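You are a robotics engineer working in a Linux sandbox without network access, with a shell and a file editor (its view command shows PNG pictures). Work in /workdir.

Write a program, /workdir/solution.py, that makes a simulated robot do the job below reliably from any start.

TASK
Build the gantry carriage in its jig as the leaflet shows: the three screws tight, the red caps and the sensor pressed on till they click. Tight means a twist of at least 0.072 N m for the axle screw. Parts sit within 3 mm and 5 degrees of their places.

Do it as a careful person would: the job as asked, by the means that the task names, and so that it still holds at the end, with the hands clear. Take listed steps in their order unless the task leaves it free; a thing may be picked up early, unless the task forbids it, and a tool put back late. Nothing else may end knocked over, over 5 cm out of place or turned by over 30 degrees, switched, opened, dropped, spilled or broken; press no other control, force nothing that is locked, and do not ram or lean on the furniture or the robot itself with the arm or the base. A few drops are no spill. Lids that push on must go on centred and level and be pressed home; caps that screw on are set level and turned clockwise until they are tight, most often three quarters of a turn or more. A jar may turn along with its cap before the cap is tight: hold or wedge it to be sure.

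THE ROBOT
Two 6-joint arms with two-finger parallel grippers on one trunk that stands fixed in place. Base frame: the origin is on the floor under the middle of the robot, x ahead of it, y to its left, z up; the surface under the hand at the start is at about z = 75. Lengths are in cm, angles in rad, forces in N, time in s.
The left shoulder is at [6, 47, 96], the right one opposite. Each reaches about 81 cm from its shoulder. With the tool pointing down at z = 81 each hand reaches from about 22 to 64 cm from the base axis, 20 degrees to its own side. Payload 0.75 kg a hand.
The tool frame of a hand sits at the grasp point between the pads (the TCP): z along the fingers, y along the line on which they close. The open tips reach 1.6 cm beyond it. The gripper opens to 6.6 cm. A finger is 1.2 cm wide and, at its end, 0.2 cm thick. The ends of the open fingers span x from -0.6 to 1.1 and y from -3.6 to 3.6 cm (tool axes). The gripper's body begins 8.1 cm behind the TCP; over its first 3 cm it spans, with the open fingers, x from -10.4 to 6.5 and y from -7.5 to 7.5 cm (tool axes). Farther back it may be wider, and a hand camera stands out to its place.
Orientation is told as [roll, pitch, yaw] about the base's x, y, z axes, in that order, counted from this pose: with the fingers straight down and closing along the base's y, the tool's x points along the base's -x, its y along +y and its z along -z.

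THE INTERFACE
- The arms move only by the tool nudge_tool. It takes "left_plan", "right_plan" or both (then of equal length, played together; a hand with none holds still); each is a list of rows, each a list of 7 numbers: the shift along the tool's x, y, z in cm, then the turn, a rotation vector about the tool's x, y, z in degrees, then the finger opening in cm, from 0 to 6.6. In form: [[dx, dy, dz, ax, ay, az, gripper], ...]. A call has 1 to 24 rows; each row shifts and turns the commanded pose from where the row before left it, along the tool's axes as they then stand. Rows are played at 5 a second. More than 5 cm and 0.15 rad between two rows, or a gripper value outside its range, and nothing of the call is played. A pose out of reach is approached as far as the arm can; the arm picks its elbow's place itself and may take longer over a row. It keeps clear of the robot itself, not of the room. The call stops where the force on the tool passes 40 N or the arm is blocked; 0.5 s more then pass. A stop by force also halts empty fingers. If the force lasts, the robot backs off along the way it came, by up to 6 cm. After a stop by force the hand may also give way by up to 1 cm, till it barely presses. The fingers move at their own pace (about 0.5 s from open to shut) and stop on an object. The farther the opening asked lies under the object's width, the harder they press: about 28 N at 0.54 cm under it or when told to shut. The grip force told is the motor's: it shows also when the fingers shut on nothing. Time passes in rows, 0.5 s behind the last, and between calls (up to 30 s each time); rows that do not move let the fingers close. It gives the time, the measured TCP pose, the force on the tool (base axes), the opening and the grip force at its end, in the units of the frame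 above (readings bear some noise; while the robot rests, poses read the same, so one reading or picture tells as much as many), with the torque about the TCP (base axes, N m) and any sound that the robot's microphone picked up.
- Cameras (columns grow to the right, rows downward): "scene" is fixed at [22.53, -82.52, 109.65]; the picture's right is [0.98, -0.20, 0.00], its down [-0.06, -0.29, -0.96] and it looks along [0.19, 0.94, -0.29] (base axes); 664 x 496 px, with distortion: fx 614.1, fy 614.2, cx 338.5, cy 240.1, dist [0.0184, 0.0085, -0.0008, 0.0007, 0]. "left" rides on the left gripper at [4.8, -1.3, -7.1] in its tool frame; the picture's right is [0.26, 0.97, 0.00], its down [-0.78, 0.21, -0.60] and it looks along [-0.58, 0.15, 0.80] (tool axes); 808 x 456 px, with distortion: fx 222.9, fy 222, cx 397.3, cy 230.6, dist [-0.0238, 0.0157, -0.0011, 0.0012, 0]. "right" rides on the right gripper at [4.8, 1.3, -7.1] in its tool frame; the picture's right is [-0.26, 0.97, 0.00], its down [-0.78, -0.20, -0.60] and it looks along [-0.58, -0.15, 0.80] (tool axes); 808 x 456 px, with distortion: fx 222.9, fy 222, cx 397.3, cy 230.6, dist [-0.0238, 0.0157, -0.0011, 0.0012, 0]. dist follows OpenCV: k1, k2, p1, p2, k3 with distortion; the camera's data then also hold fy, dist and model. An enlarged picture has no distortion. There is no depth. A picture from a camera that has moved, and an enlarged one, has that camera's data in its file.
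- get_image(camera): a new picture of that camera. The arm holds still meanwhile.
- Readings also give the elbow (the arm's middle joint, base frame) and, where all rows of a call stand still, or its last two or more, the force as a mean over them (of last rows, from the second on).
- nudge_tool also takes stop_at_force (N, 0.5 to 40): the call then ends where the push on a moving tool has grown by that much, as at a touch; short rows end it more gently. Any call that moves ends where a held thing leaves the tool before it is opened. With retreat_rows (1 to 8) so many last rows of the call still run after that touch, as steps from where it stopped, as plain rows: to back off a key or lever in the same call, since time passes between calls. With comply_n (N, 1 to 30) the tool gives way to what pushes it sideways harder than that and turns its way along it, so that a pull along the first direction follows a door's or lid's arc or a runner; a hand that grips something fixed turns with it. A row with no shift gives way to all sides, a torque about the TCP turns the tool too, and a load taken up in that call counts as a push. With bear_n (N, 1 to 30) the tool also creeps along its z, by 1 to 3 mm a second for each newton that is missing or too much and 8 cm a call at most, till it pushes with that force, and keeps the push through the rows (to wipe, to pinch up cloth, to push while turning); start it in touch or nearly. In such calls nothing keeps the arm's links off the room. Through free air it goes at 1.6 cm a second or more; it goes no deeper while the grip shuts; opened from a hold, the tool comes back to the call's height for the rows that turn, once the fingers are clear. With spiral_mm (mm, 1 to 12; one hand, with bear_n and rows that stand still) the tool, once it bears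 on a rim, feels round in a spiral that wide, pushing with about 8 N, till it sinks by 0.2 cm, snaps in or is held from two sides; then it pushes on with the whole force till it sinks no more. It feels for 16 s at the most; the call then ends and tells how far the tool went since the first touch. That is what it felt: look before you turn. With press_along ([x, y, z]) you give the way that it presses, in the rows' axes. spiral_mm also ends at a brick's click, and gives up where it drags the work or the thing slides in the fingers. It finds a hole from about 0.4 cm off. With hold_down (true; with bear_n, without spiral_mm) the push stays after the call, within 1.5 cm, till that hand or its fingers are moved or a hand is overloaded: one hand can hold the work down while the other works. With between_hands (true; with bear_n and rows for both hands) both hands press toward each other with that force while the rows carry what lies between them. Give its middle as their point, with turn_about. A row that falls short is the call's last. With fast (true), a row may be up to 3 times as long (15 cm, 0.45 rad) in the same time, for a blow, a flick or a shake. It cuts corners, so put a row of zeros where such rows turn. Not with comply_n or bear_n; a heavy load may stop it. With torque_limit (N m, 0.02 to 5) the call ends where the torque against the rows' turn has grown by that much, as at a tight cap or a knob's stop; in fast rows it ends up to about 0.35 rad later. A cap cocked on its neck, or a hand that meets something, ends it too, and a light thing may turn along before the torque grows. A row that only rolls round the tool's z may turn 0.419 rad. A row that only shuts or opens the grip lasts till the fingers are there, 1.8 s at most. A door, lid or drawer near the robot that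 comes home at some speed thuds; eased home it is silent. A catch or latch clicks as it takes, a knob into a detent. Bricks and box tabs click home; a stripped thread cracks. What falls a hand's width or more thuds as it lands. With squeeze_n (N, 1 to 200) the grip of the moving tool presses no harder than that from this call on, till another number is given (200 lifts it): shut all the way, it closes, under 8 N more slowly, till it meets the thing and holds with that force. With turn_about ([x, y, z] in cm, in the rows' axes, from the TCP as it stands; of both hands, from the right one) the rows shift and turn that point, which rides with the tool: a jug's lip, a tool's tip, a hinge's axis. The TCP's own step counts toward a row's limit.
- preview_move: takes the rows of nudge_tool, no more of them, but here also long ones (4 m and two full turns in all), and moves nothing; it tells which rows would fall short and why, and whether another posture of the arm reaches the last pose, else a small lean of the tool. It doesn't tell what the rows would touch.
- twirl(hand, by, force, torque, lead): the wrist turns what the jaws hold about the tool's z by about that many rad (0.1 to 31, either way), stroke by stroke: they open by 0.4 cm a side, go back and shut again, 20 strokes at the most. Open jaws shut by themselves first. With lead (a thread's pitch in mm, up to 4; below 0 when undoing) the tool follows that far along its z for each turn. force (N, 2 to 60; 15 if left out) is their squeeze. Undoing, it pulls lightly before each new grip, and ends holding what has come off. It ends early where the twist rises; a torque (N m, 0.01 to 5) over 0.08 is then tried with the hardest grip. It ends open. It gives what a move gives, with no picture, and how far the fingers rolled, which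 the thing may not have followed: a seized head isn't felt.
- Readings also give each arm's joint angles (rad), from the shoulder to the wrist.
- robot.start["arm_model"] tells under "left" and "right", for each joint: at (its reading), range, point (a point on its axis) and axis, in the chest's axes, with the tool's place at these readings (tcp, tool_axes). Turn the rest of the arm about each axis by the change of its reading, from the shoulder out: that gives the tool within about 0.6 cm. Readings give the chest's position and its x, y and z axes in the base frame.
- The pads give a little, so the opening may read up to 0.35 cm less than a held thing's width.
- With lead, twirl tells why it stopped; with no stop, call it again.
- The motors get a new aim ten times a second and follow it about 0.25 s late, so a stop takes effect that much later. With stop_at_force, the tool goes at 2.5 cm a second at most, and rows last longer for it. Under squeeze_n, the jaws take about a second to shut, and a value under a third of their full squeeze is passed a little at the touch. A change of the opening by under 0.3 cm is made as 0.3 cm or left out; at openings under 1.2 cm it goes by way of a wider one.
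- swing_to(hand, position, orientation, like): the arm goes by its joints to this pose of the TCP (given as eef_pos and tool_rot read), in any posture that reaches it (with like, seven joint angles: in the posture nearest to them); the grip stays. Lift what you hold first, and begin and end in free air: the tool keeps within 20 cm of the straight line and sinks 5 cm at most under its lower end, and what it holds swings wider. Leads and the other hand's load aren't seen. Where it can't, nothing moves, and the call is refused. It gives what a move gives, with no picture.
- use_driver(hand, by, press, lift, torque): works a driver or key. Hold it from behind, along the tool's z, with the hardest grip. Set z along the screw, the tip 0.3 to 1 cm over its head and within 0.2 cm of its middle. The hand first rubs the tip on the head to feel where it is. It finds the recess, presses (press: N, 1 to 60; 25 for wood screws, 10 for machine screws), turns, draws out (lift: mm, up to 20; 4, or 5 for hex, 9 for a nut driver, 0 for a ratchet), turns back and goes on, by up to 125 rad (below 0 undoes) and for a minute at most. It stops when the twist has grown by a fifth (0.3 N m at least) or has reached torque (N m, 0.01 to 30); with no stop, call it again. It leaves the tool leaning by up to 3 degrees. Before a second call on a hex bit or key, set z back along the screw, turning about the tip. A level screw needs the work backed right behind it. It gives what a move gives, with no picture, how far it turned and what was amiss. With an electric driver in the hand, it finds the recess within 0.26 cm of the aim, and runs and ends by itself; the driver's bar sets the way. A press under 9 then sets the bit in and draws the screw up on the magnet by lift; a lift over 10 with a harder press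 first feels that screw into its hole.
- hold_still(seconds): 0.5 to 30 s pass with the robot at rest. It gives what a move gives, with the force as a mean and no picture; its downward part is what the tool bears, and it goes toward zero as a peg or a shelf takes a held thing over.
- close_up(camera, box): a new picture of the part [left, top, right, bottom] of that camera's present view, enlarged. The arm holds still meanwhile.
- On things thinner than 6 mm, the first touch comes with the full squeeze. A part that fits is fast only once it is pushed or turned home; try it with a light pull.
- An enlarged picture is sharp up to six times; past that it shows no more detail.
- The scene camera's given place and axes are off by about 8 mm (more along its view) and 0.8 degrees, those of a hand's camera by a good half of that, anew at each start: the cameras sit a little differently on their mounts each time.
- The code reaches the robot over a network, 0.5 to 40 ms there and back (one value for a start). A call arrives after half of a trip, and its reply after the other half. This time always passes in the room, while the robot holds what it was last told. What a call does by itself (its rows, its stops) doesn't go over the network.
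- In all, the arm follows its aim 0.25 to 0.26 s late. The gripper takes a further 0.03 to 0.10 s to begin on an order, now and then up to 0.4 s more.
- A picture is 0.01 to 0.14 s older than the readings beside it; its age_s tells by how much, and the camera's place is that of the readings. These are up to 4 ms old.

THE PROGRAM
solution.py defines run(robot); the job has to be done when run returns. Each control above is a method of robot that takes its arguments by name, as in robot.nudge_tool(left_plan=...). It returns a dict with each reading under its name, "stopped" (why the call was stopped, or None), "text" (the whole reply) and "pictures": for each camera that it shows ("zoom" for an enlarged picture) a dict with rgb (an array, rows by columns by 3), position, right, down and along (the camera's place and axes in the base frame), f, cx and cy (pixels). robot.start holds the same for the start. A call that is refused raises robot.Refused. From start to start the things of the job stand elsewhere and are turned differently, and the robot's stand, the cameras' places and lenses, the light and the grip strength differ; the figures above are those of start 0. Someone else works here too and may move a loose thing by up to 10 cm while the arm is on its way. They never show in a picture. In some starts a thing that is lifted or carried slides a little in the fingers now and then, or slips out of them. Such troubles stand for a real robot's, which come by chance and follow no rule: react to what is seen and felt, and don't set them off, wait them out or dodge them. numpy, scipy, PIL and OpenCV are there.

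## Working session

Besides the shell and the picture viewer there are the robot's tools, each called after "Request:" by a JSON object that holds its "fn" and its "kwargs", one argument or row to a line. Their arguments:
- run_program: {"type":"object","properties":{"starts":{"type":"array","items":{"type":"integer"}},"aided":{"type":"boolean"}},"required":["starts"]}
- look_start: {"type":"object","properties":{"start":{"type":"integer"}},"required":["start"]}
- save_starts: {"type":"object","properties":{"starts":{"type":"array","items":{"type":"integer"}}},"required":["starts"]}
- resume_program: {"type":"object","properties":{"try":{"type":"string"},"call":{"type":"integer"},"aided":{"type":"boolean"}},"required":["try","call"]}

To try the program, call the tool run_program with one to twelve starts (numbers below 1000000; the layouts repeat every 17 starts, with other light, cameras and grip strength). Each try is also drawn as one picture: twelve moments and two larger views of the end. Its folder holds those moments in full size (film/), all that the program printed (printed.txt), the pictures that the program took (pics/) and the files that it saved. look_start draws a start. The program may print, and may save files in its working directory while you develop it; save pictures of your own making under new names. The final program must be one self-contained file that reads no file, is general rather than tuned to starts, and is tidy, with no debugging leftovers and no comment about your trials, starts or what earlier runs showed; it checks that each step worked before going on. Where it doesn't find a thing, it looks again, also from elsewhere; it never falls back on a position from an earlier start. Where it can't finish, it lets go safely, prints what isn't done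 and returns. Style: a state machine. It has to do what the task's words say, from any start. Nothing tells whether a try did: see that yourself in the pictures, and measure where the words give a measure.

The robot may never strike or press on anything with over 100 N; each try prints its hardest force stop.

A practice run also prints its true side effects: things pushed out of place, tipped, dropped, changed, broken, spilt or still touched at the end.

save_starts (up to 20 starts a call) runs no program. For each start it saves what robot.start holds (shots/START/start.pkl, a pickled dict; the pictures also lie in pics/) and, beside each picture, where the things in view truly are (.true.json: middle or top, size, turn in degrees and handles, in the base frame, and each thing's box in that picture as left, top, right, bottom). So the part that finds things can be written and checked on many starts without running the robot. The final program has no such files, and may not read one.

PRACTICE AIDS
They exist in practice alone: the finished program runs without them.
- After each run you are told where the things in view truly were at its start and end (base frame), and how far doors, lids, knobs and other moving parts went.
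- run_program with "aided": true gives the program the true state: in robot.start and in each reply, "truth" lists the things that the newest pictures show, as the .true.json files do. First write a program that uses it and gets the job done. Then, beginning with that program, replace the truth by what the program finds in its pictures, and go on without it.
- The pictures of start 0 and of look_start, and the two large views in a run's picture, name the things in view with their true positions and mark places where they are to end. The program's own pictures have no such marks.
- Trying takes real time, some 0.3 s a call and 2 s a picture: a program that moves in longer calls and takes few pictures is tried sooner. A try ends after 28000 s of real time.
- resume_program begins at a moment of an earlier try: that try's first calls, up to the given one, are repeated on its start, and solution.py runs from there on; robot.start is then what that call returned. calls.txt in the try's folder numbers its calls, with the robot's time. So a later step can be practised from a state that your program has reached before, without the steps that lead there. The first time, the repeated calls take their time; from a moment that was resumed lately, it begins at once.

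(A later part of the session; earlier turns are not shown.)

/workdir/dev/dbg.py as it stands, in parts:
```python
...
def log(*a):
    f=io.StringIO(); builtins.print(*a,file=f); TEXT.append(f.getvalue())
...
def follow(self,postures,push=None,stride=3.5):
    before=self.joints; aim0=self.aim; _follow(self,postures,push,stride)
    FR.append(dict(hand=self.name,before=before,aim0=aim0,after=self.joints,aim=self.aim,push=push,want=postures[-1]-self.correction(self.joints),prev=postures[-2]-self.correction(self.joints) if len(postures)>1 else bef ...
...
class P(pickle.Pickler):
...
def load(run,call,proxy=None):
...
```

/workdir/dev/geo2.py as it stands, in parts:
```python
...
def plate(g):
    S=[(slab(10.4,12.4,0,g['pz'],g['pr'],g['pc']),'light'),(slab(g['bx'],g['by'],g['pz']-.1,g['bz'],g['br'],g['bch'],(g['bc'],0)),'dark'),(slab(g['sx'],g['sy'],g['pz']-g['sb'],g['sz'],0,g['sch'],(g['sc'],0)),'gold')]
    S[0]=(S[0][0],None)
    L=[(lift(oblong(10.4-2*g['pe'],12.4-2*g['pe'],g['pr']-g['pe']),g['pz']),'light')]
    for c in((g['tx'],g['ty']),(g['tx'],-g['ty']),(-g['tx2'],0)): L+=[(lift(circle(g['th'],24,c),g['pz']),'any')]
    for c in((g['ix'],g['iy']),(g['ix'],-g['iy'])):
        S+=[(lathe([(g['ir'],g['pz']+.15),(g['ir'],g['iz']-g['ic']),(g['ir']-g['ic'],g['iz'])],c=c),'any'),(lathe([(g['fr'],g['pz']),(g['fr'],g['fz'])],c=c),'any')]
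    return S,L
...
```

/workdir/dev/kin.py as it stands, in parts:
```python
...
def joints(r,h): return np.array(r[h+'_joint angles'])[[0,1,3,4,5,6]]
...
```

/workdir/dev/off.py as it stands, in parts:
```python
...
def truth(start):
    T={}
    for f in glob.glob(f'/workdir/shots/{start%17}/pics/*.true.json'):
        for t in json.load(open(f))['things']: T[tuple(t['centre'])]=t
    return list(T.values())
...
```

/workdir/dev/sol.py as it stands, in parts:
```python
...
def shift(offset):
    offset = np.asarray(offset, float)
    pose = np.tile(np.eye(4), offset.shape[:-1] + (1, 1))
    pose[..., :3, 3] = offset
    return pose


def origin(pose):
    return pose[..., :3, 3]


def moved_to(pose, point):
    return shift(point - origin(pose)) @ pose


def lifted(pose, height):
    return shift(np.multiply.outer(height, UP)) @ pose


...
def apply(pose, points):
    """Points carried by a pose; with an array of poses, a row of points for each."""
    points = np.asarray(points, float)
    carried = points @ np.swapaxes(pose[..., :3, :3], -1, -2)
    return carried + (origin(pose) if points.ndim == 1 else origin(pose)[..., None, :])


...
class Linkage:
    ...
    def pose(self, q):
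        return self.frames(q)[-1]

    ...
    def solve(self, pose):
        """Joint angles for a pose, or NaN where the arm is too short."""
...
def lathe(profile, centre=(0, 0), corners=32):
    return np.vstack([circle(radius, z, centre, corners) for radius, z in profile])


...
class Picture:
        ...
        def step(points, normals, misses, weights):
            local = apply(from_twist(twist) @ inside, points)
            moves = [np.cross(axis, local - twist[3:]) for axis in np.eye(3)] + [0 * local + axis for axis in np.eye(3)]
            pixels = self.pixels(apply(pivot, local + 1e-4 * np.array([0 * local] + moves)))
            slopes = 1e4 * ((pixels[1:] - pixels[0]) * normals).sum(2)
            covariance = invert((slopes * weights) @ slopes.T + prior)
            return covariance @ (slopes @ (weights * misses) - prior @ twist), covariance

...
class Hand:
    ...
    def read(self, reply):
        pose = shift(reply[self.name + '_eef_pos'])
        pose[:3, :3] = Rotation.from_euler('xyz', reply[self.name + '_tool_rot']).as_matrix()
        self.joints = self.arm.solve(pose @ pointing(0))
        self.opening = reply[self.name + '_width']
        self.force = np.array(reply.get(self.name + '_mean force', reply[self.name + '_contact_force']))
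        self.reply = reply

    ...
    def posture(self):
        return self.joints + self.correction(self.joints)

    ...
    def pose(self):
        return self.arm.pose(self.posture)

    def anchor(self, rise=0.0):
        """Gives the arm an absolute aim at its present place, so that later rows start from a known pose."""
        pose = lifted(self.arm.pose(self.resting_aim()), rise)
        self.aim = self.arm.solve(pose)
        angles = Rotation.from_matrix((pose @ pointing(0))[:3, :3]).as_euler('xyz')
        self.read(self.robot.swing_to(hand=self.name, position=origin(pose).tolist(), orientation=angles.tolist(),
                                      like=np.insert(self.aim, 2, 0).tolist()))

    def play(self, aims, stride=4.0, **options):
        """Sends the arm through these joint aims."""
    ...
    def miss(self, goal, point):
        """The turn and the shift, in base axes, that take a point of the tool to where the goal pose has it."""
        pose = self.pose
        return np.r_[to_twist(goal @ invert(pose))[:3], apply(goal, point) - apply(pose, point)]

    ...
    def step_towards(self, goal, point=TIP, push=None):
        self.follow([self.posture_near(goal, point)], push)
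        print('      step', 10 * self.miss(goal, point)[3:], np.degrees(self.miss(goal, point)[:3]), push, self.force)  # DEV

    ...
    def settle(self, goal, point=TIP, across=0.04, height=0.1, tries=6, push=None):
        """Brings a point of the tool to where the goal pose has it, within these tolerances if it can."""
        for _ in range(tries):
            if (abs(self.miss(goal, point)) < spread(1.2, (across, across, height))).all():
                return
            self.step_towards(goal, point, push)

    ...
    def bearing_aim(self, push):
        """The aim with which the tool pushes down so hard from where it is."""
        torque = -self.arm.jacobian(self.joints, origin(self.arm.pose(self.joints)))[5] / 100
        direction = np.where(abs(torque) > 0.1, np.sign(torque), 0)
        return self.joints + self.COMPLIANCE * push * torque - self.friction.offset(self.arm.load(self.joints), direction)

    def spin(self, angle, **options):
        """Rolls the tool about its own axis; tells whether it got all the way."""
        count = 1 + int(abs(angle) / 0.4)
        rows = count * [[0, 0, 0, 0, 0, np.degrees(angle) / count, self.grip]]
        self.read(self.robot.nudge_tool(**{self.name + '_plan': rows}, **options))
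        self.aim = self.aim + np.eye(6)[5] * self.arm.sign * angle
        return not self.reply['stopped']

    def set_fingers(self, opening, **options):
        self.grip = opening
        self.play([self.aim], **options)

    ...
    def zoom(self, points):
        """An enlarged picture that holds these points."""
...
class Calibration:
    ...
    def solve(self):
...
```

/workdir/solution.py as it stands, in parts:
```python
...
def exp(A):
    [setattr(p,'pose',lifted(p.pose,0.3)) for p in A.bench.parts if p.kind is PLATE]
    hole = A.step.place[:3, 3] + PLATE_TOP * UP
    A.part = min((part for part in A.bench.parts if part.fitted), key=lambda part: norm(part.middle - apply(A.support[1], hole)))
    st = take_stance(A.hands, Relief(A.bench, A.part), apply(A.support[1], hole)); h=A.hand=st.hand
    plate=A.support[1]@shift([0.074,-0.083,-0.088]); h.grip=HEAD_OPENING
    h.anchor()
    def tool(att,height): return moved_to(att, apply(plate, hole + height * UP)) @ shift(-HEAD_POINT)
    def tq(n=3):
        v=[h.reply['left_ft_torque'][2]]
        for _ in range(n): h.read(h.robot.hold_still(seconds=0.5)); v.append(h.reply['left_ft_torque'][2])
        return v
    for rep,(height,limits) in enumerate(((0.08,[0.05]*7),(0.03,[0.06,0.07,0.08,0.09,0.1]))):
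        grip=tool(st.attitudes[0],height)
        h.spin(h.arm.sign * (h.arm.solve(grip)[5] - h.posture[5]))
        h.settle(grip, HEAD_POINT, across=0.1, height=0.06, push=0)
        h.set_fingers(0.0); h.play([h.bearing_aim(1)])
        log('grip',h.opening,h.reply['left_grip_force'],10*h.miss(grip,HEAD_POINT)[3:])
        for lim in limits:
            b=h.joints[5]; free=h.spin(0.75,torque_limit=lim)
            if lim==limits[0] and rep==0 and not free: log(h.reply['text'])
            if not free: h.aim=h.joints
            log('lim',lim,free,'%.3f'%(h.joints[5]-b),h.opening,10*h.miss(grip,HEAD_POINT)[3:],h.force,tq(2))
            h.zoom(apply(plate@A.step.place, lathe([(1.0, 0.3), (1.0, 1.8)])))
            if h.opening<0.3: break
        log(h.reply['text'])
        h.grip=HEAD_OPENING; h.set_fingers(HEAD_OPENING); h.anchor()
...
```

Request:
{"fn": "resume_program", "kwargs": {
  "try": "034_start0",
  "call": 609
}}

```text
start 0: the program ran to its end; ended at 718 s after 26 calls; force stops 0; side effects: none; picture: runs/035_start0/film.png
truly, at the start (base frame, cm): round spacer middle [55.0, -5.9, 75.5], turned -25.0 degrees; round spacer middle [23.6, 1.4, 75.5], turned 62.0 degrees; hexagon spacer middle [45.6, 23.1, 75.5], turned 127.0 degrees; round spacer middle [52.0, 10.8, 75.5], turned 9.0 degrees; round spacer middle [37.6, 21.7, 75.5], turned -128.0 degrees; hexagon spacer middle [37.7, 13.6, 75.5], turned -111.0 degrees; guide wheel middle [56.5, -0.2, 75.5], turned 72.0 degrees; guide wheel middle [54.5, 32.7, 75.5], turned 161.0 degrees; guide wheel middle [34.5, 42.1, 75.5], turned 52.0 degrees; tool plate middle [28.4, 22.1, 76.6], turned -91.0 degrees; belt idler middle [32.5, -26.4, 75.7], turned -123.0 degrees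; belt idler middle [36.9, -11.9, 75.7], turned 161.0 degrees; axle screw middle [49.8, -12.3, 75.3], turned -17.0 degrees; axle screw middle [31.9, -10.8, 75.3], turned 104.0 degrees; axle screw middle [27.5, -23.8, 75.3], turned -41.0 degrees; idler cap middle [46.5, 17.0, 75.5], turned 5.0 degrees
truly, at the end (base frame, cm): round spacer middle [43.1, -3.5, 79.0], turned -26.0 degrees; round spacer middle [43.1, -3.5, 76.9], turned -84.0 degrees; hexagon spacer middle [35.9, 0.8, 76.9], turned 30.0 degrees; guide wheel middle [35.9, 0.8, 77.9], turned -7.0 degrees; guide wheel middle [43.1, -3.5, 77.9], turned -114.0 degrees; tool plate middle [39.5, 0.8, 81.1], turned -90.0 degrees; belt idler middle [32.5, -26.4, 75.7], turned -123.0 degrees; belt idler middle [36.9, -11.9, 75.7], turned 161.0 degrees; axle screw middle [49.8, -12.3, 75.3], turned -17.0 degrees; axle screw middle [43.1, 5.0, 79.8], turned 60.0 degrees; axle screw middle [27.5, -23.8, 75.3], turned -41.0 degrees; idler cap middle [46.5, 17.0, 75.5], turned 5.0 degrees; idler cap middle [35.0, -35.3, 75.5], turned 151.0 degrees; home sensor middle [26.7, 7.2, 75.8], turned -54.0 degrees; axle plate middle [39.5, 0.8, 77.7], turned -90.0 degrees; electric cross screwdriver shaft middle [51.5, -19.9, 80.5], turned to -0.0 degrees (shut 0.0, open 360.0)
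truly, parts that move: way bar (green end pushed in: it drives in; red: o slides from -5 (shut) to 5 (open) mm: 5 at the start, 5 to 5 on the way, 5 at the end; electric cross screwdriver shaft turns from 0 (shut) to 360 (open) degrees: -0 at the start, -0 to -0 on the way, -0 at the end
left 1 TIGHTEN calls 635 cpu 1 wall 316 | 5, 0.054]
right_elbow: [-0.08, -47.6, 126.0]
chest position: [0.0, 0.01, 96.01]
chest axes: [[1.0, 0.0, 0.0001], [0.0, 1.0, 0.0], [-0.0001, 0.0, 1.0]]
```

```bash
cd /workdir; grep -v "^      \(step\|pic\)" runs/035_start0/log.txt | cut -c1-220; sed -n '3p;10p;20p;30p' /tmp/load.txt; python3 -c "
import pickle
print([(c,n[:4],round(a,1),round(b,1)) for c,n,a,b in pickle.load(open('runs/035_start0/wall.pkl','rb'))][:40])"
```

```text
EXTRA call 609
grip 0.0 21.8 [ 0.91 -1.49  0.01]
lim 0.05 True -0.736 0.0 [ 1.89 -2.23 -0.07] [-3.6  5.9  4. ] [0.1, 0.06, 0.03]
time_s: 707.5
left_eef_pos: [43.11, 5.46, 82.1]
left_tool_rot: [0.014, -0.028, 1.129]
left_contact_force: [-3.2, 3.5, 4.6]
left_mean force: [-3.57, 4.44, 3.71]
left_ft_torque: [-0.07, -0.06, 0.03]
left_width: 0.0
left_grip_force: 21.2
left_joint angles: [0.848, 0.902, 0.0, 0.932, -0.021, 1.33, 1.983]
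left_elbow: [24.0, 26.59, 109.91]
right_eef_pos: [29.64, -45.81, 102.97]
right_tool_rot: [-0.064, 0.002, 0.055]
right_contact_force: [0.4, -0.2, -1.2]
right_mean force: [-0.04, -0.33, 0.05]
right_ft_torque: [0.02, 0.0, 0.0]
right_width: 1.79
right_grip_force: 0.0
right_joint angles: [0.103, -0.396, 0.0, 2.07, -0.065, 1.475, 0.054]
right_elbow: [-0.08, -47.6, 126.0]
chest position: [0.01, 0.01, 96.01]
chest axes: [[1.0, 0.0, 0.0], [0.0, 1.0, 0.0], [0.0, 0.0, 1.0]]
grip 0.0 22.2 [-1.26  0.25 -0.53]
lim 0.06 True -0.739 0.0 [ 1.09  0.24 -0.42] [-3.7  4.1  2.3] [0.06, 0.07, 0.08]
time_s: 715.9
left_eef_pos: [43.18, 5.22, 82.07]
left_tool_rot: [0.005, -0.023, 1.135]
left_contact_force: [2.3, -3.0, 5.4]
left_mean force: [2.43, -3.2, 5.79]
left_ft_torque: [0.1, 0.03, 0.08]
left_width: 0.0
left_grip_force: 22.2
left_joint angles: [0.85, 0.902, 0.0, 0.934, -0.017, 1.318, 1.988]
left_elbow: [23.99, 26.49, 109.9]
right_eef_pos: [29.64, -45.81, 102.97]
right_tool_rot: [-0.064, 0.002, 0.055]
right_contact_force: [0.0, 0.1, -0.2]
right_mean force: [0.22, -0.11, 0.01]
right_ft_torque: [-0.02, 0.02, 0.02]
right_width: 1.79
right_grip_force: 0.1
right_joint angles: [0.103, -0.396, 0.0, 2.07, -0.065, 1.475, 0.054]
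right_elbow: [-0.08, -47.6, 126.0]
chest position: [0.0, 0.01, 96.01]
chest axes: [[1.0, 0.0, 0.0001], [0.0, 1.0, 0.0], [-0.0001, 0.0, 1.0]]
13.0 98012 python3.13  0.5 14372 python3.13 
 1.2 98012 python3.13  0.3 13532 process_api 
 0.5 98012 python3.13  0.3 13532 process_api 
 0.3 98012 python3.13  0.3 13532 process_api 
[(610, 'swin', 695.2, 4.3), (611, 'nudg', 3.3, 2.1), (612, 'nudg', 0.7, 0.4), (613, 'nudg', 0.9, 0.5), (614, 'nudg', 0.7, 0.5), (615, 'nudg', 0.7, 0.5), (616, 'nudg', 0.7, 0.5), (617, 'nudg', 0.8, 0.5), (618, 'nudg', 0.9, 0.5), (619, 'nudg', 0.7, 1.0), (620, 'nudg', 0.9, 4.6), (621, 'hold', 1.0, 5.8), (622, 'hold', 1.0, 6.2), (623, 'clos', 0.0, 0.6), (624, 'nudg', 1.4, 5.7), (625, 'swin', 0.7, 0.7), (626, 'nudg', 0.9, 0.6), (627, 'nudg', 0.8, 0.5), (628, 'nudg', 0.9, 0.6), (629, 'nudg', 0.7, 1.3), (630, 'nudg', 1.0, 5.1), (631, 'hold', 1.0, 4.8), (632, 'hold', 1.0, 4.9), (633, 'clos', 0.0, 0.6), (634, 'nudg', 1.4, 4.6), (635, 'swin', 0.7, 0.4)]
```

```bash
cd /workdir && sed -i '/lifted(p.pose,0.3)/d; /^        log(h.reply\[.text.\])/d; s/log(h.reply\[.text.\])/log(h.reply["stopped"])/' solution.py
```

```text
(no output)
```

Request:
{"fn": "resume_program", "kwargs": {
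  "try": "034_start0",
  "call": 609
}}

```text
start 0: the program ran to its end; ended at 729 s after 39 calls; force stops 0; side effects: none; picture: runs/036_start0/film.png
truly, at the start (base frame, cm): round spacer middle [55.0, -5.9, 75.5], turned -25.0 degrees; round spacer middle [23.6, 1.4, 75.5], turned 62.0 degrees; hexagon spacer middle [45.6, 23.1, 75.5], turned 127.0 degrees; round spacer middle [52.0, 10.8, 75.5], turned 9.0 degrees; round spacer middle [37.6, 21.7, 75.5], turned -128.0 degrees; hexagon spacer middle [37.7, 13.6, 75.5], turned -111.0 degrees; guide wheel middle [56.5, -0.2, 75.5], turned 72.0 degrees; guide wheel middle [54.5, 32.7, 75.5], turned 161.0 degrees; guide wheel middle [34.5, 42.1, 75.5], turned 52.0 degrees; tool plate middle [28.4, 22.1, 76.6], turned -91.0 degrees; belt idler middle [32.5, -26.4, 75.7], turned -123.0 degrees; belt idler middle [36.9, -11.9, 75.7], turned 161.0 degrees; axle screw middle [49.8, -12.3, 75.3], turned -17.0 degrees; axle screw middle [31.9, -10.8, 75.3], turned 104.0 degrees; axle screw middle [27.5, -23.8, 75.3], turned -41.0 degrees; idler cap middle [46.5, 17.0, 75.5], turned 5.0 degrees
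truly, at the end (base frame, cm): round spacer middle [43.2, -3.5, 79.0], turned -28.0 degrees; round spacer middle [43.1, -3.5, 76.9], turned -84.0 degrees; hexagon spacer middle [35.9, 0.8, 76.9], turned 30.0 degrees; guide wheel middle [35.9, 0.8, 77.9], turned -7.0 degrees; guide wheel middle [43.1, -3.5, 77.9], turned -114.0 degrees; guide wheel middle [43.2, 4.9, 77.9], turned 128.0 degrees; tool plate middle [39.6, 0.7, 81.0], turned -90.0 degrees; belt idler middle [32.5, -26.4, 75.7], turned -123.0 degrees; belt idler middle [36.9, -11.9, 75.7], turned 161.0 degrees; axle screw middle [49.8, -12.3, 75.3], turned -17.0 degrees; axle screw middle [43.1, 5.0, 79.8], turned 67.0 degrees; axle screw middle [27.5, -23.8, 75.3], turned -41.0 degrees; idler cap middle [46.5, 17.0, 75.5], turned 5.0 degrees; idler cap middle [35.0, -35.3, 75.5], turned 151.0 degrees; home sensor middle [26.7, 7.2, 75.8], turned -54.0 degrees; axle plate middle [39.5, 0.8, 77.7], turned -90.0 degrees
left 1 TIGHTEN calls 648 cpu 1 wall 145 | pic #3
```

```bash
cd /workdir; grep -v "^      \(step\|pic\)" runs/036_start0/log.txt | cut -c1-220; python3 -c "
import pickle
print([(n[:4],round(a,1),round(b,1)) for c,n,a,b in pickle.load(open('runs/036_start0/wall.pkl','rb'))][:30])"
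```

```text
EXTRA call 609
grip 0.74 28.3 [-0.58  1.18 -1.44]
lim 0.05 True -0.730 0.74 [ 0.92  1.1  -1.23] [-1.6  1.5  3.9] [0.16, 0.13, 0.14]
lim 0.05 True -0.751 0.65 [ 4.44  1.81 -0.83] [ 0.9 -2.4  5.9] [0.07, 0.02, 0.04]
      !! 628 stopped in row 2 (left hand): the held thing left the tool; the commanded pose is now the measured one []
stopped in row 2 (left hand): the held thing left the tool; the commanded pose is now the measured one
lim 0.05 False -0.748 0.0 [8.4  0.53 0.07] [ 6.8 -7.9  1.6] [-0.02, -0.01, -0.03]
grip 0.0 20.8 [5.94 3.51 0.54]
lim 0.06 True -0.738 0.0 [7.58 2.34 0.46] [ 5.2 -5.   7.2] [0.1, 0.11, 0.09]
[('swin', 695.2, 4.2), ('nudg', 3.3, 2.2), ('nudg', 0.7, 0.5), ('nudg', 0.8, 0.4), ('nudg', 0.7, 0.4), ('nudg', 0.7, 0.4), ('nudg', 0.7, 0.5), ('nudg', 0.7, 0.5), ('nudg', 1.0, 3.0), ('nudg', 0.7, 3.5), ('nudg', 0.9, 4.7), ('hold', 1.0, 6.2), ('hold', 1.0, 6.4), ('clos', 0.0, 0.8), ('nudg', 1.4, 8.4), ('hold', 1.0, 6.8), ('hold', 1.0, 6.6), ('clos', 0.0, 0.8), ('nudg', 1.5, 7.7), ('hold', 1.0, 5.4), ('hold', 1.0, 3.8), ('clos', 0.0, 0.8), ('nudg', 1.4, 7.5), ('swin', 0.7, 3.8), ('nudg', 1.7, 4.5), ('nudg', 0.8, 3.3), ('nudg', 0.7, 3.5), ('nudg', 0.7, 3.5), ('nudg', 0.7, 3.4), ('nudg', 0.7, 3.3)]
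```

```bash
cd /workdir && python3 - <<'E'
s=open('solution.py').read()
a=s.index("    for rep,"); b=s.index("def run")
s=s[:a]+'''    P=np.array([0.38,0,1.65])
    for rep in range(2):
        grip=tool(st.attitudes[20],0.1)@shift([-0.26,0,0])
        h.spin(h.arm.sign * (h.arm.solve(grip)[5] - h.posture[5]))
        h.settle(grip, P, across=0.07, height=0.06, push=0, tries=10)
        h.set_fingers(0.0); h.play([h.bearing_aim(1)])
        log('grip',h.opening,h.reply['left_grip_force'],10*h.miss(grip,P)[3:])
        Z=lambda: h.zoom(apply(plate@A.step.place, lathe([(1.0, 0.3), (1.0, 1.8)])))
        Z()
        if rep==1:
            r=h.robot.twirl(hand='left',by=0.8,torque=0.1,lead=0.8); h.read(r); log([l for l in r['text'].splitlines() if ':' not in l[:22] or 'twirl' in l]); Z(); break
        for k in range(12):
            b=h.joints[5]; free=h.spin(0.15,turn_about=P.tolist())
            m=h.miss(grip,P)[3:]@h.pose[:3,:3]
            log(k,'%.3f'%(h.joints[5]-b),h.opening,10*m,h.force@h.pose[:3,:3],tq(0))
            if k%3==2: Z()
            if h.opening<0.6: break
        h.grip=HEAD_OPENING; h.robot.nudge_tool(left_plan=[[0,0,0,0,0,0,1.6]]); h.anchor()
'''+s[b:]
open('solution.py','w').write(s)
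E
```

```text
(no output)
```

Request:
{"fn": "resume_program", "kwargs": {
  "try": "034_start0",
  "call": 609
}}

```text
start 0: the program ran to its end; ended at 743 s after 42 calls; force stops 0; side effects: none; picture: runs/037_start0/film.png
truly, at the start (base frame, cm): round spacer middle [55.0, -5.9, 75.5], turned -25.0 degrees; round spacer middle [23.6, 1.4, 75.5], turned 62.0 degrees; hexagon spacer middle [45.6, 23.1, 75.5], turned 127.0 degrees; round spacer middle [52.0, 10.8, 75.5], turned 9.0 degrees; round spacer middle [37.6, 21.7, 75.5], turned -128.0 degrees; hexagon spacer middle [37.7, 13.6, 75.5], turned -111.0 degrees; guide wheel middle [56.5, -0.2, 75.5], turned 72.0 degrees; guide wheel middle [54.5, 32.7, 75.5], turned 161.0 degrees; guide wheel middle [34.5, 42.1, 75.5], turned 52.0 degrees; tool plate middle [28.4, 22.1, 76.6], turned -91.0 degrees; belt idler middle [32.5, -26.4, 75.7], turned -123.0 degrees; belt idler middle [36.9, -11.9, 75.7], turned 161.0 degrees; axle screw middle [49.8, -12.3, 75.3], turned -17.0 degrees; axle screw middle [31.9, -10.8, 75.3], turned 104.0 degrees; axle screw middle [27.5, -23.8, 75.3], turned -41.0 degrees; idler cap middle [46.5, 17.0, 75.5], turned 5.0 degrees
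truly, at the end (base frame, cm): round spacer middle [43.1, -3.4, 79.0], turned -26.0 degrees; round spacer middle [43.1, -3.4, 76.9], turned -83.0 degrees; hexagon spacer middle [35.8, 0.8, 76.9], turned 30.0 degrees; guide wheel middle [35.9, 0.8, 77.9], turned -7.0 degrees; guide wheel middle [43.1, -3.4, 77.9], turned -113.0 degrees; guide wheel middle [43.1, 5.0, 77.9], turned 128.0 degrees; tool plate middle [39.5, 0.9, 81.1], turned -90.0 degrees; belt idler middle [32.5, -26.4, 75.7], turned -123.0 degrees; belt idler middle [36.9, -11.9, 75.7], turned 161.0 degrees; axle screw middle [49.8, -12.3, 75.3], turned -17.0 degrees; axle screw middle [43.1, 5.0, 79.8], turned 49.0 degrees; axle screw middle [27.5, -23.8, 75.3], turned -41.0 degrees; idler cap middle [46.5, 17.0, 75.5], turned 5.0 degrees; idler cap middle [35.0, -35.3, 75.5], turned 151.0 degrees; home sensor middle [26.7, 7.2, 75.8], turned -54.0 degrees; axle plate middle [39.5, 0.8, 77.7], turned -90.0 degrees
left 1 TIGHTEN calls 651 cpu 1 wall 165 | pic #6
```

```bash
cd /workdir; grep -v "^      \(step\|pic\)" runs/037_start0/log.txt | cut -c1-420; python3 dev/off.py 037_start0 "0:7" 4 450 0.8
```

```text
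EXTRA call 609
grip 0.78 28.2 [-0.42  0.22 -0.12]
0 -0.144 0.78 [0.35 0.16 0.15] [ 4.26  2.39 -4.39] [0.06]
1 -0.143 0.78 [ 0.49  0.12 -0.06] [ 8.3   3.66 -3.38] [0.08]
2 -0.150 0.79 [ 0.01  0.09 -0.16] [ 8.8   2.23 -3.77] [0.12]
3 -0.151 0.74 [ 0.09  0.2  -0.03] [ 8.61 -0.21 -3.72] [0.13]
4 -0.146 0.74 [ 0.16  0.19 -0.14] [-8.23  0.32 -7.16] [0.13]
5 -0.150 0.74 [ 0.53  0.49 -0.34] [ 4.45 -1.79 -3.37] [0.13]
6 -0.150 0.74 [ 1.14  0.36 -0.44] [-9.36  2.15 -7.33] [0.14]
7 -0.149 0.74 [ 0.82  0.61 -0.14] [ 8.26 -5.24 -3.03] [0.11]
8 -0.148 0.76 [ 1.48  0.47 -0.34] [-8.18  5.61 -8.04] [0.15]
9 -0.149 0.74 [ 1.92  0.62 -0.24] [-4.61  3.92 -7.23] [0.15]
10 -0.151 0.74 [ 1.86  0.7  -0.44] [-2.31  2.36 -7.01] [0.15]
11 -0.143 0.74 [ 2.22  0.51 -0.24] [-3.73  6.66 -7.44] [0.19]
grip 0.76 27.9 [ 0.44 -0.48  0.26]
      !! 650 the twist at the wrist rose to the torque asked for []
[]
```

View /workdir/v/a.png

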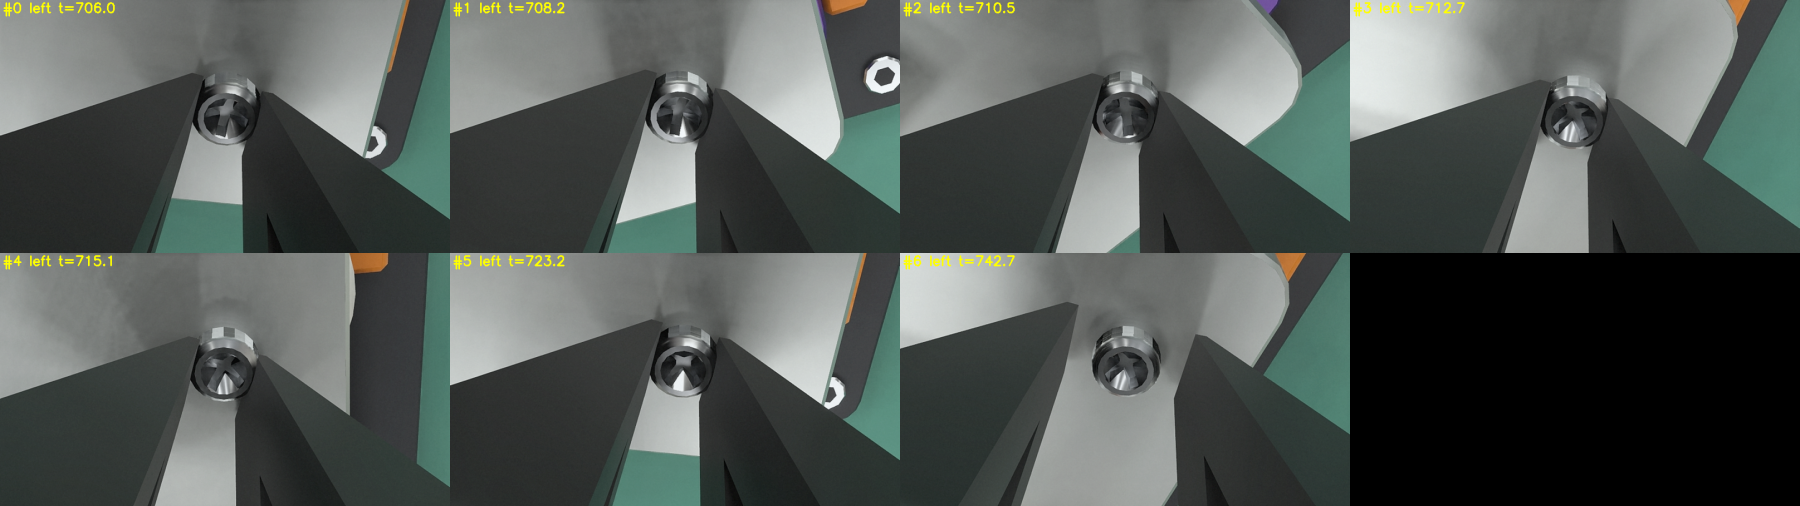

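```bash
cd /workdir && python3 - <<'E'
s=open('solution.py').read()
a=s.index("    P=np.array"); b=s.index("def run")
s=s[:a]+'''    P=np.array([0.38,0,1.65])
    def T():
        r=h.robot.get_image(camera='left'); t=[x for x in r['truth']['things'] if 'screw' in x['name'] and x['centre'][2]>79 and 'driver' not in x['name']] if isinstance(r['truth'],dict) else [x for x in r['truth'] if 'axle screw' in x['name'] and x['centre'][2]>79]
        if not hasattr(A,'_p'): A._p=1; log(t)
        return [(x['centre'][2],x.get('turn',x.get('turn_deg',x.get('yaw_deg')))) for x in t]
    def regrip(k,close=True):
        grip=tool(st.attitudes[k],0.1)@shift([-0.26,0,0])
        h.grip=HEAD_OPENING; h.robot.nudge_tool(left_plan=[[0,0,0,0,0,0,1.6]]); h.anchor()
        h.follow([h.arm.solve(moved_to(h.pose,origin(tool(st.attitudes[k],0.1))))],0)
        h.spin(h.arm.sign * (h.arm.solve(grip)[5] - h.posture[5]))
        h.settle(grip, P, across=0.07, height=0.06, push=0, tries=10)
        if close: h.set_fingers(0.0); h.play([h.bearing_aim(1)])
        log('grip',h.opening,h.reply['left_grip_force'],10*h.miss(grip,P)[3:],T())
        return grip
    def steps(n,a,grip):
        for k in range(n):
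            b=h.joints[5]; h.spin(a,turn_about=P.tolist()); m=h.miss(grip,P)[3:]@h.pose[:3,:3]
            log(k,'%.1f'%np.degrees(h.joints[5]-b),h.opening,10*m,tq(0),T() if h.grip==0 else '')
    def tw(t):
        b=h.joints[5]; r=h.robot.twirl(hand='left',by=0.6,torque=t,lead=0.8); h.read(r); log('twirl',t,r['stopped'],{k:v for k,v in r.items() if not k.startswith(('left','right','chest','text','pictures','truth','stopped'))},T())
    g=regrip(25,False); steps(8,0.08,g)
    g=regrip(35); steps(4,-0.4,g)
    regrip(25); tw(0.05)
    g=regrip(20); steps(2,0.3,g); steps(16,0.1,g)
    for t in (0.12,0.2): regrip(25); tw(t)
'''+s[b:]
open('solution.py','w').write(s)
E
python3 -c "
import json;print(json.load(open('/workdir/shots/0/pics/000_right.true.json'))['things'][-3:])" | cut -c1-1500
```

```text
[{'name': 'axle screw', 'centre': [31.9, -10.8, 75.3], 'size': [0.9, 0.9, 1.6], 'yaw': 104.0, 'tilt': 78, 'foot_top_z': [74.6, 76.1], 'box': [405, 109, 417, 117]}, {'name': 'axle screw', 'centre': [27.5, -23.8, 75.3], 'size': [0.9, 0.9, 1.6], 'yaw': -41.0, 'tilt': 78, 'foot_top_z': [74.6, 76.1], 'box': [310, 103, 321, 115]}, {'name': 'idler cap', 'centre': [46.5, 17.0, 75.5], 'size': [1.4, 1.4, 1.1], 'yaw': 5.0, 'tilt': 0, 'foot_top_z': [75.0, 76.1], 'box': [594, 152, 609, 162]}]
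```

```bash
cd /workdir && python3 - <<'E'
s=open('solution.py').read()
a=s.index("        r=h.robot.get_image"); b=s.index("    def regrip")
s=s[:a]+'''        r=h.robot.get_image(camera='left'); t=r['truth']; t=t['things'] if isinstance(t,dict) else t
        t=[x for x in t if x['name']=='axle screw' and x['centre'][2]>79]
        if not hasattr(A,'_p'): A._p=1; log(t)
        return [(x['centre'][2],x.get('yaw')) for x in t]
'''+s[b:]
open('solution.py','w').write(s)
E
```

```text
(no output)
```

Request:
{"fn": "resume_program", "kwargs": {
  "try": "034_start0",
  "call": 609,
  "aided": true
}}

```text
start 0: the program ran to its end; ended at 795 s after 127 calls; force stops 0; side effects: gc plate is still touched; picture: runs/038_start0/film.png
truly, at the start (base frame, cm): round spacer middle [55.0, -5.9, 75.5], turned -25.0 degrees; round spacer middle [23.6, 1.4, 75.5], turned 62.0 degrees; hexagon spacer middle [45.6, 23.1, 75.5], turned 127.0 degrees; round spacer middle [52.0, 10.8, 75.5], turned 9.0 degrees; round spacer middle [37.6, 21.7, 75.5], turned -128.0 degrees; hexagon spacer middle [37.7, 13.6, 75.5], turned -111.0 degrees; guide wheel middle [56.5, -0.2, 75.5], turned 72.0 degrees; guide wheel middle [54.5, 32.7, 75.5], turned 161.0 degrees; guide wheel middle [34.5, 42.1, 75.5], turned 52.0 degrees; tool plate middle [28.4, 22.1, 76.6], turned -91.0 degrees; belt idler middle [32.5, -26.4, 75.7], turned -123.0 degrees; belt idler middle [36.9, -11.9, 75.7], turned 161.0 degrees; axle screw middle [49.8, -12.3, 75.3], turned -17.0 degrees; axle screw middle [31.9, -10.8, 75.3], turned 104.0 degrees; axle screw middle [27.5, -23.8, 75.3], turned -41.0 degrees; idler cap middle [46.5, 17.0, 75.5], turned 5.0 degrees
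truly, at the end (base frame, cm): round spacer middle [43.0, -3.4, 79.0], turned -26.0 degrees; round spacer middle [43.1, -3.4, 76.9], turned -83.0 degrees; hexagon spacer middle [35.8, 0.8, 76.9], turned 31.0 degrees; guide wheel middle [35.9, 0.9, 77.9], turned -7.0 degrees; guide wheel middle [43.0, -3.4, 77.9], turned -113.0 degrees; guide wheel middle [43.1, 5.0, 77.9], turned 127.0 degrees; tool plate middle [39.5, 0.8, 81.1], turned -90.0 degrees; belt idler middle [32.5, -26.4, 75.7], turned -123.0 degrees; belt idler middle [36.9, -11.9, 75.7], turned 161.0 degrees; axle screw middle [49.8, -12.3, 75.3], turned -17.0 degrees; axle screw middle [43.1, 5.0, 79.8], turned 55.0 degrees; axle screw middle [27.5, -23.8, 75.3], turned -41.0 degrees; idler cap middle [46.5, 17.0, 75.5], turned 5.0 degrees; idler cap middle [35.0, -35.3, 75.5], turned 151.0 degrees; home sensor middle [26.7, 7.2, 75.8], turned -54.0 degrees; axle plate middle [39.5, 0.8, 77.7], turned -90.0 degrees
truly, parts that move: electric cross screwdriver shaft turns from 0 (shut) to 360 (open) degrees: -0 at the start, -0 to -0 on the way, -0 at the end
left 1 TIGHTEN calls 736 cpu 2 wall 268 | twirl 0.2 None {'time_s': 795.0, 'fingers rolled': 0.593, 'strokes': 1} [(79.8, 55.0)]
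```

```bash
cd /workdir; grep -v "^      \(step\|pic\)" runs/038_start0/log.txt | cut -c1-320
```

```text
EXTRA call 609
[{'name': 'axle screw', 'centre': [43.1, 5.0, 79.8], 'size': [0.9, 0.9, 1.6], 'yaw': 79.0, 'tilt': 0, 'foot_top_z': [79.0, 80.6]}]
grip 1.58 0.1 [ 0.71  0.64 -1.09] [(79.8, 79.0)]
0 -4.4 1.58 [-0.1   0.52  0.18] [0.09] 
1 -4.6 1.58 [-0.2   0.05 -0.63] [0.12] 
2 -4.7 1.58 [-0.74 -0.25 -0.52] [0.11] 
3 -4.4 1.58 [-1.67 -0.56  0.17] [0.08] 
4 -4.3 1.58 [ 0.29 -2.68  0.74] [0.1] 
5 -4.6 1.58 [-0.79 -2.22  0.76] [0.07] 
6 -4.9 1.58 [-1.57 -1.86  0.86] [0.04] 
7 -4.5 1.58 [-1.5  -2.06  0.87] [0.06] 
grip 0.74 28.1 [-0.19  0.77 -0.24] [(79.8, 79.0)]
0 22.4 0.74 [0.02 0.59 0.35] [-0.05] [(79.8, 102.0)]
1 22.8 0.74 [-0.09  0.09  0.36] [-0.09] [(79.8, 125.0)]
2 22.7 0.74 [-0.12 -0.15  0.37] [-0.07] [(79.8, 147.0)]
3 22.5 0.74 [ 0.01 -0.36  0.29] [-0.1] [(79.8, 170.0)]
grip 0.74 27.9 [-0.75  0.49 -0.46] [(79.8, 170.0)]
      !! 667 the twist at the wrist rose to the torque asked for []
twirl 0.05 the twist at the wrist rose to the torque asked for {'time_s': 747.9, 'fingers rolled': 0.419, 'strokes': 2} [(79.8, 151.0)]
grip 0.78 27.9 [-0.15 -0.21  0.91] [(79.8, 150.0)]
0 -16.2 0.78 [-0.14  0.06 -1.2 ] [0.1] [(79.8, 134.0)]
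1 -17.2 0.78 [-0.05  0.05 -1.2 ] [0.09] [(79.8, 118.0)]
0 -5.7 0.78 [ 0.06  0.09 -1.2 ] [0.1] [(79.8, 112.0)]
1 -5.6 0.78 [ 0.06  0.2  -1.3 ] [0.09] [(79.8, 106.0)]
2 -6.0 0.78 [ 0.17  0.22 -1.3 ] [0.07] [(79.8, 101.0)]
3 -5.5 0.78 [-0.1   0.22 -1.02] [0.06] [(79.8, 95.0)]
4 -5.9 0.79 [-0.18  0.37 -1.02] [0.14] [(79.8, 90.0)]
5 -5.7 0.79 [ 0.03  0.48 -1.13] [0.08] [(79.8, 84.0)]
6 -5.7 0.79 [-0.01  0.48 -1.13] [0.11] [(79.8, 78.0)]
7 -5.6 0.79 [ 0.11  0.4  -1.14] [0.12] [(79.8, 73.0)]
8 -5.8 0.79 [ 0.09  0.49 -1.15] [0.09] [(79.8, 67.0)]
9 -5.6 0.79 [-0.08  0.49 -1.05] [0.15] [(79.8, 62.0)]
10 -5.7 0.79 [-0.05  0.44 -1.16] [0.16] [(79.8, 58.0)]
11 -5.7 0.79 [-0.21  0.32 -1.26] [0.14] [(79.8, 57.0)]
12 -5.8 0.78 [-0.34  0.52 -1.17] [0.15] [(79.8, 55.0)]
13 -5.5 0.79 [-0.58  0.32 -1.27] [0.16] [(79.8, 55.0)]
14 -5.8 0.79 [-0.85  0.46 -1.18] [0.16] [(79.8, 55.0)]
15 -6.0 0.78 [-1.11  0.29 -1.18] [0.12] [(79.8, 55.0)]
grip 0.77 28.1 [ 0.52 -0.41  0.45] [(79.8, 55.0)]
twirl 0.12 None {'time_s': 782.1, 'fingers rolled': 0.593, 'strokes': 1} [(79.8, 55.0)]
grip 0.78 28.1 [ 0.52 -0.33 -0.47] [(79.8, 55.0)]
twirl 0.2 None {'time_s': 795.0, 'fingers rolled': 0.593, 'strokes': 1} [(79.8, 55.0)]
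```

```bash
cd /workdir && python3 - <<'E'
s=open('solution.py').read()
a=s.index("    def regrip"); b=s.index("def run")
s=s[:a]+'''    def regrip(k,height=0.1,x=0.38,push=1):
        grip=tool(st.attitudes[k],height)@shift([0.12-x,0,0])
        h.grip=HEAD_OPENING; h.robot.nudge_tool(left_plan=[[0,0,0,0,0,0,1.6]]); h.anchor()
        if norm(h.miss(tool(st.attitudes[k],0.1),HEAD_POINT)[3:])>0.5: h.follow([h.arm.solve(moved_to(h.pose,origin(tool(st.attitudes[k],0.1))))],0)
        h.spin(h.arm.sign * (h.arm.solve(grip)[5] - h.posture[5]))
        h.settle(grip, P, across=0.07, height=0.04, push=0, tries=10)
        h.set_fingers(0.0); h.play([h.bearing_aim(push)])
        return grip
    def go(name,g,rows,a,**o):
        w=h.opening; m0=h.miss(g,P)[3:]@h.pose[:3,:3]
        h.read(h.robot.nudge_tool(left_plan=rows*[[0,0,0,0,0,np.degrees(a),0]],**o))
        log(name,w,h.opening,10*m0,10*h.miss(g,P)[3:]@h.pose[:3,:3],h.force@h.pose[:3,:3],tq(0),T())
    TA=dict(turn_about=P.tolist())
    def loosen():
        for _ in range(2):
            g=regrip(30); go('  loosen',g,3,-0.3,**TA)
            if T()[0][1]>70: break
    go('slow',regrip(25),12,0.08,**TA); loosen()
    go('fast',regrip(20),5,0.41,**TA); loosen()
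    go('fast no pivot',regrip(20,x=0.3),5,0.41); loosen()
    go('high fast',regrip(20,0.2),5,0.41,**TA); loosen()
    go('high slow',regrip(20,0.2),12,0.15,**TA); loosen()
    go('edge',regrip(20,0.1,x=0.0),5,0.41); loosen()
'''+s[b:]
open('solution.py','w').write(s)
E
```

```text
(no output)
```

Request:
{"fn": "resume_program", "kwargs": {
  "try": "034_start0",
  "call": 609,
  "aided": true
}}

```text
start 0: the program ran to its end; ended at 837 s after 180 calls; force stops 0; side effects: gc screw2 is still touched; picture: runs/039_start0/film.png
truly, at the start (base frame, cm): round spacer middle [55.0, -5.9, 75.5], turned -25.0 degrees; round spacer middle [23.6, 1.4, 75.5], turned 62.0 degrees; hexagon spacer middle [45.6, 23.1, 75.5], turned 127.0 degrees; round spacer middle [52.0, 10.8, 75.5], turned 9.0 degrees; round spacer middle [37.6, 21.7, 75.5], turned -128.0 degrees; hexagon spacer middle [37.7, 13.6, 75.5], turned -111.0 degrees; guide wheel middle [56.5, -0.2, 75.5], turned 72.0 degrees; guide wheel middle [54.5, 32.7, 75.5], turned 161.0 degrees; guide wheel middle [34.5, 42.1, 75.5], turned 52.0 degrees; tool plate middle [28.4, 22.1, 76.6], turned -91.0 degrees; belt idler middle [32.5, -26.4, 75.7], turned -123.0 degrees; belt idler middle [36.9, -11.9, 75.7], turned 161.0 degrees; axle screw middle [49.8, -12.3, 75.3], turned -17.0 degrees; axle screw middle [31.9, -10.8, 75.3], turned 104.0 degrees; axle screw middle [27.5, -23.8, 75.3], turned -41.0 degrees; idler cap middle [46.5, 17.0, 75.5], turned 5.0 degrees
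truly, at the end (base frame, cm): round spacer middle [43.1, -3.4, 79.0], turned -27.0 degrees; round spacer middle [43.1, -3.4, 76.9], turned -83.0 degrees; hexagon spacer middle [35.9, 0.8, 76.9], turned 29.0 degrees; guide wheel middle [35.9, 0.8, 77.9], turned -8.0 degrees; guide wheel middle [43.1, -3.4, 77.9], turned -113.0 degrees; tool plate middle [39.5, 0.8, 81.0], turned -90.0 degrees; belt idler middle [32.5, -26.4, 75.7], turned -123.0 degrees; belt idler middle [36.9, -11.9, 75.7], turned 161.0 degrees; axle screw middle [49.8, -12.3, 75.3], turned -17.0 degrees; axle screw middle [43.1, 5.0, 79.8], turned 98.0 degrees; axle screw middle [27.5, -23.8, 75.3], turned -41.0 degrees; idler cap middle [46.5, 17.0, 75.5], turned 5.0 degrees; idler cap middle [35.0, -35.3, 75.5], turned 151.0 degrees; home sensor middle [26.7, 7.2, 75.8], turned -54.0 degrees; axle plate middle [39.5, 0.8, 77.7], turned -90.0 degrees; electric cross screwdriver shaft middle [51.5, -19.9, 80.5], turned to -0.0 degrees (shut 0.0, open 360.0)
truly, parts that move: electric cross screwdriver shaft turns from 0 (shut) to 360 (open) degrees: -0 at the start, -0 to -0 on the way, -0 at the end
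left 1 TIGHTEN calls 789 cpu 2 wall 329 | loosen 0.74 0.74 [-0.03  0.2   0.26] [-0.65  0.12  0.51] [ 1.85  0.19 -4.49] [-0.08] [(79.8, 98.0)]
```

```bash
cd /workdir; grep -v "^      \(step\|pic\)" runs/039_start0/log.txt | cut -c1-220; python3 - <<'E'
import sys; sys.path.insert(0,'dev')
from off import *
for s in range(17):
    print(s,[(t['name'][:14],t['centre'],t['size'] if s==0 else '',t.get('yaw')) for t in truth(s) if 'driver' in t['name'] or 'axle plate' in t['name'] or 'way bar' in t['name']])
E
```

```text
EXTRA call 609
[{'name': 'axle screw', 'centre': [43.1, 5.0, 79.8], 'size': [0.9, 0.9, 1.6], 'yaw': 50.0, 'tilt': 0, 'foot_top_z': [79.0, 80.6]}]
slow 0.74 0.74 [-0.89 -0.18  0.61] [-0.89  0.62 -0.36] [-8.13  7.24 -7.08] [0.11] [(79.8, 50.0)]
  loosen 0.74 0.74 [0.43 0.22 0.83] [ 0.38 -0.58  0.63] [-3.73 -1.89 -4.79] [-0.15] [(79.8, 99.0)]
fast 0.74 0.74 [-0.11 -0.45  0.34] [-0.92  0.84 -0.28] [-1.51  8.85 -6.5 ] [0.18] [(79.8, 48.0)]
  loosen 0.74 0.74 [0.07 0.1  0.72] [-0.07 -0.32  0.91] [-6.9  -5.42 -7.64] [-0.1] [(79.8, 97.0)]
fast no pivot 0.79 0.79 [-2.27 -0.85 -1.17] [-4.79  0.24 -0.88] [-0.21  0.33 -6.2 ] [0.16] [(79.8, 51.0)]
  loosen 0.74 0.74 [ 0.37 -0.32 -0.36] [ 0.18  0.26 -0.32] [-4.76 -2.69 -7.94] [-0.04] [(79.8, 101.0)]
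high fast 0.0 0.0 [0.64 1.67 1.88] [2.11 0.62 1.99] [-1.96  5.92 -7.58] [0.15] [(79.8, 61.0)]
  loosen 0.73 0.74 [-0.06 -0.16 -0.04] [-0.41  0.31  0.08] [-6.15 -4.52 -6.07] [-0.12] [(79.8, 106.0)]
high slow 0.77 0.79 [-2.79 -0.65 -1.95] [-3.82  0.57 -1.97] [-3.84  8.64 -8.9 ] [0.16] [(79.8, 55.0)]
  loosen 0.76 0.74 [-1.15  0.16  0.26] [-1.25 -0.49  0.36] [-5.85 -2.18 -7.7 ] [-0.1] [(79.8, 101.0)]
edge 0.74 0.76 [ 0.41 -0.1   1.3 ] [-4.19 -3.03  0.4 ] [ 0.39  0.38 -3.61] [0.14] [(79.8, 48.0)]
  loosen 0.74 0.74 [-0.03  0.2   0.26] [-0.65  0.12  0.51] [ 1.85  0.19 -4.49] [-0.08] [(79.8, 98.0)]
0 []
1 []
2 []
3 []
4 []
5 []
6 []
7 []
8 []
9 []
10 []
11 []
12 []
13 []
14 []
15 []
16 []
```

```bash
cd /workdir && python3 - <<'E'
s=open('solution.py').read()
a=s.index("    go('slow'"); b=s.index("def run")
s=s[:a]+'''    def press(push,opening=0.0,x=0.3,rows=5,a=0.2):
        top=tool(st.attitudes[20],0.42)@shift([0.12-x,0,0]); Q=np.array([x,0,1.65])
        h.grip=HEAD_OPENING; h.robot.nudge_tool(left_plan=[[0,0,0,0,0,0,1.6]]); h.anchor(0.6); h.grip=opening
        h.spin(h.arm.sign * (h.arm.solve(top)[5] - h.posture[5]))
        h.settle(lifted(top,0.2), Q, across=0.07, height=0.1, push=0, tries=10)
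        h.step_towards(lifted(top,-0.05),Q,push=2); h.play([h.bearing_aim(push)])
        m0=h.miss(top,Q)[3:]@h.pose[:3,:3]; f0=h.force@h.pose[:3,:3]
        h.read(h.robot.nudge_tool(left_plan=rows*[[0,0,0,0,0,np.degrees(a),opening]],turn_about=Q.tolist()))
        log('press',push,h.opening,10*m0,f0,10*h.miss(top,Q)[3:]@h.pose[:3,:3],h.force@h.pose[:3,:3],tq(2),T())
        h.anchor(0.6)
    for push in (5,10,15,20,28): press(push)
'''+s[b:]
open('solution.py','w').write(s)
E
```

```text
(no output)
```

Request:
{"fn": "resume_program", "kwargs": {
  "try": "034_start0",
  "call": 609,
  "aided": true
}}

```text
start 0: the program ran to its end; ended at 769 s after 89 calls; force stops 1, the hardest at 41 N; side effects: none; picture: runs/040_start0/film.png
truly, at the start (base frame, cm): round spacer middle [55.0, -5.9, 75.5], turned -25.0 degrees; round spacer middle [23.6, 1.4, 75.5], turned 62.0 degrees; hexagon spacer middle [45.6, 23.1, 75.5], turned 127.0 degrees; round spacer middle [52.0, 10.8, 75.5], turned 9.0 degrees; round spacer middle [37.6, 21.7, 75.5], turned -128.0 degrees; hexagon spacer middle [37.7, 13.6, 75.5], turned -111.0 degrees; guide wheel middle [56.5, -0.2, 75.5], turned 72.0 degrees; guide wheel middle [54.5, 32.7, 75.5], turned 161.0 degrees; guide wheel middle [34.5, 42.1, 75.5], turned 52.0 degrees; tool plate middle [28.4, 22.1, 76.6], turned -91.0 degrees; belt idler middle [32.5, -26.4, 75.7], turned -123.0 degrees; belt idler middle [36.9, -11.9, 75.7], turned 161.0 degrees; axle screw middle [49.8, -12.3, 75.3], turned -17.0 degrees; axle screw middle [31.9, -10.8, 75.3], turned 104.0 degrees; axle screw middle [27.5, -23.8, 75.3], turned -41.0 degrees; idler cap middle [46.5, 17.0, 75.5], turned 5.0 degrees
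truly, at the end (base frame, cm): round spacer middle [43.1, -3.4, 79.0], turned -26.0 degrees; round spacer middle [43.1, -3.4, 76.9], turned -84.0 degrees; hexagon spacer middle [35.8, 0.9, 76.9], turned 30.0 degrees; guide wheel middle [35.9, 0.8, 77.9], turned -7.0 degrees; guide wheel middle [43.1, -3.4, 77.9], turned -114.0 degrees; guide wheel middle [43.1, 5.0, 77.9], turned 128.0 degrees; tool plate middle [39.5, 0.8, 81.0], turned -90.0 degrees; belt idler middle [32.5, -26.4, 75.7], turned -123.0 degrees; belt idler middle [36.9, -11.9, 75.7], turned 161.0 degrees; axle screw middle [49.8, -12.3, 75.3], turned -17.0 degrees; axle screw middle [43.1, 5.0, 79.8], turned 76.0 degrees; axle screw middle [27.5, -23.8, 75.3], turned -41.0 degrees; idler cap middle [46.5, 17.0, 75.5], turned 5.0 degrees; idler cap middle [35.0, -35.3, 75.5], turned 151.0 degrees; home sensor middle [26.7, 7.2, 75.8], turned -54.0 degrees; axle plate middle [39.5, 0.8, 77.7], turned -90.0 degrees
left 1 TIGHTEN calls 698 cpu 1 wall 202 | n row 2 (left hand): the force on the tool passed its limit at 41 N (the readings are from after the stop); the commanded pose is now the measured one
```

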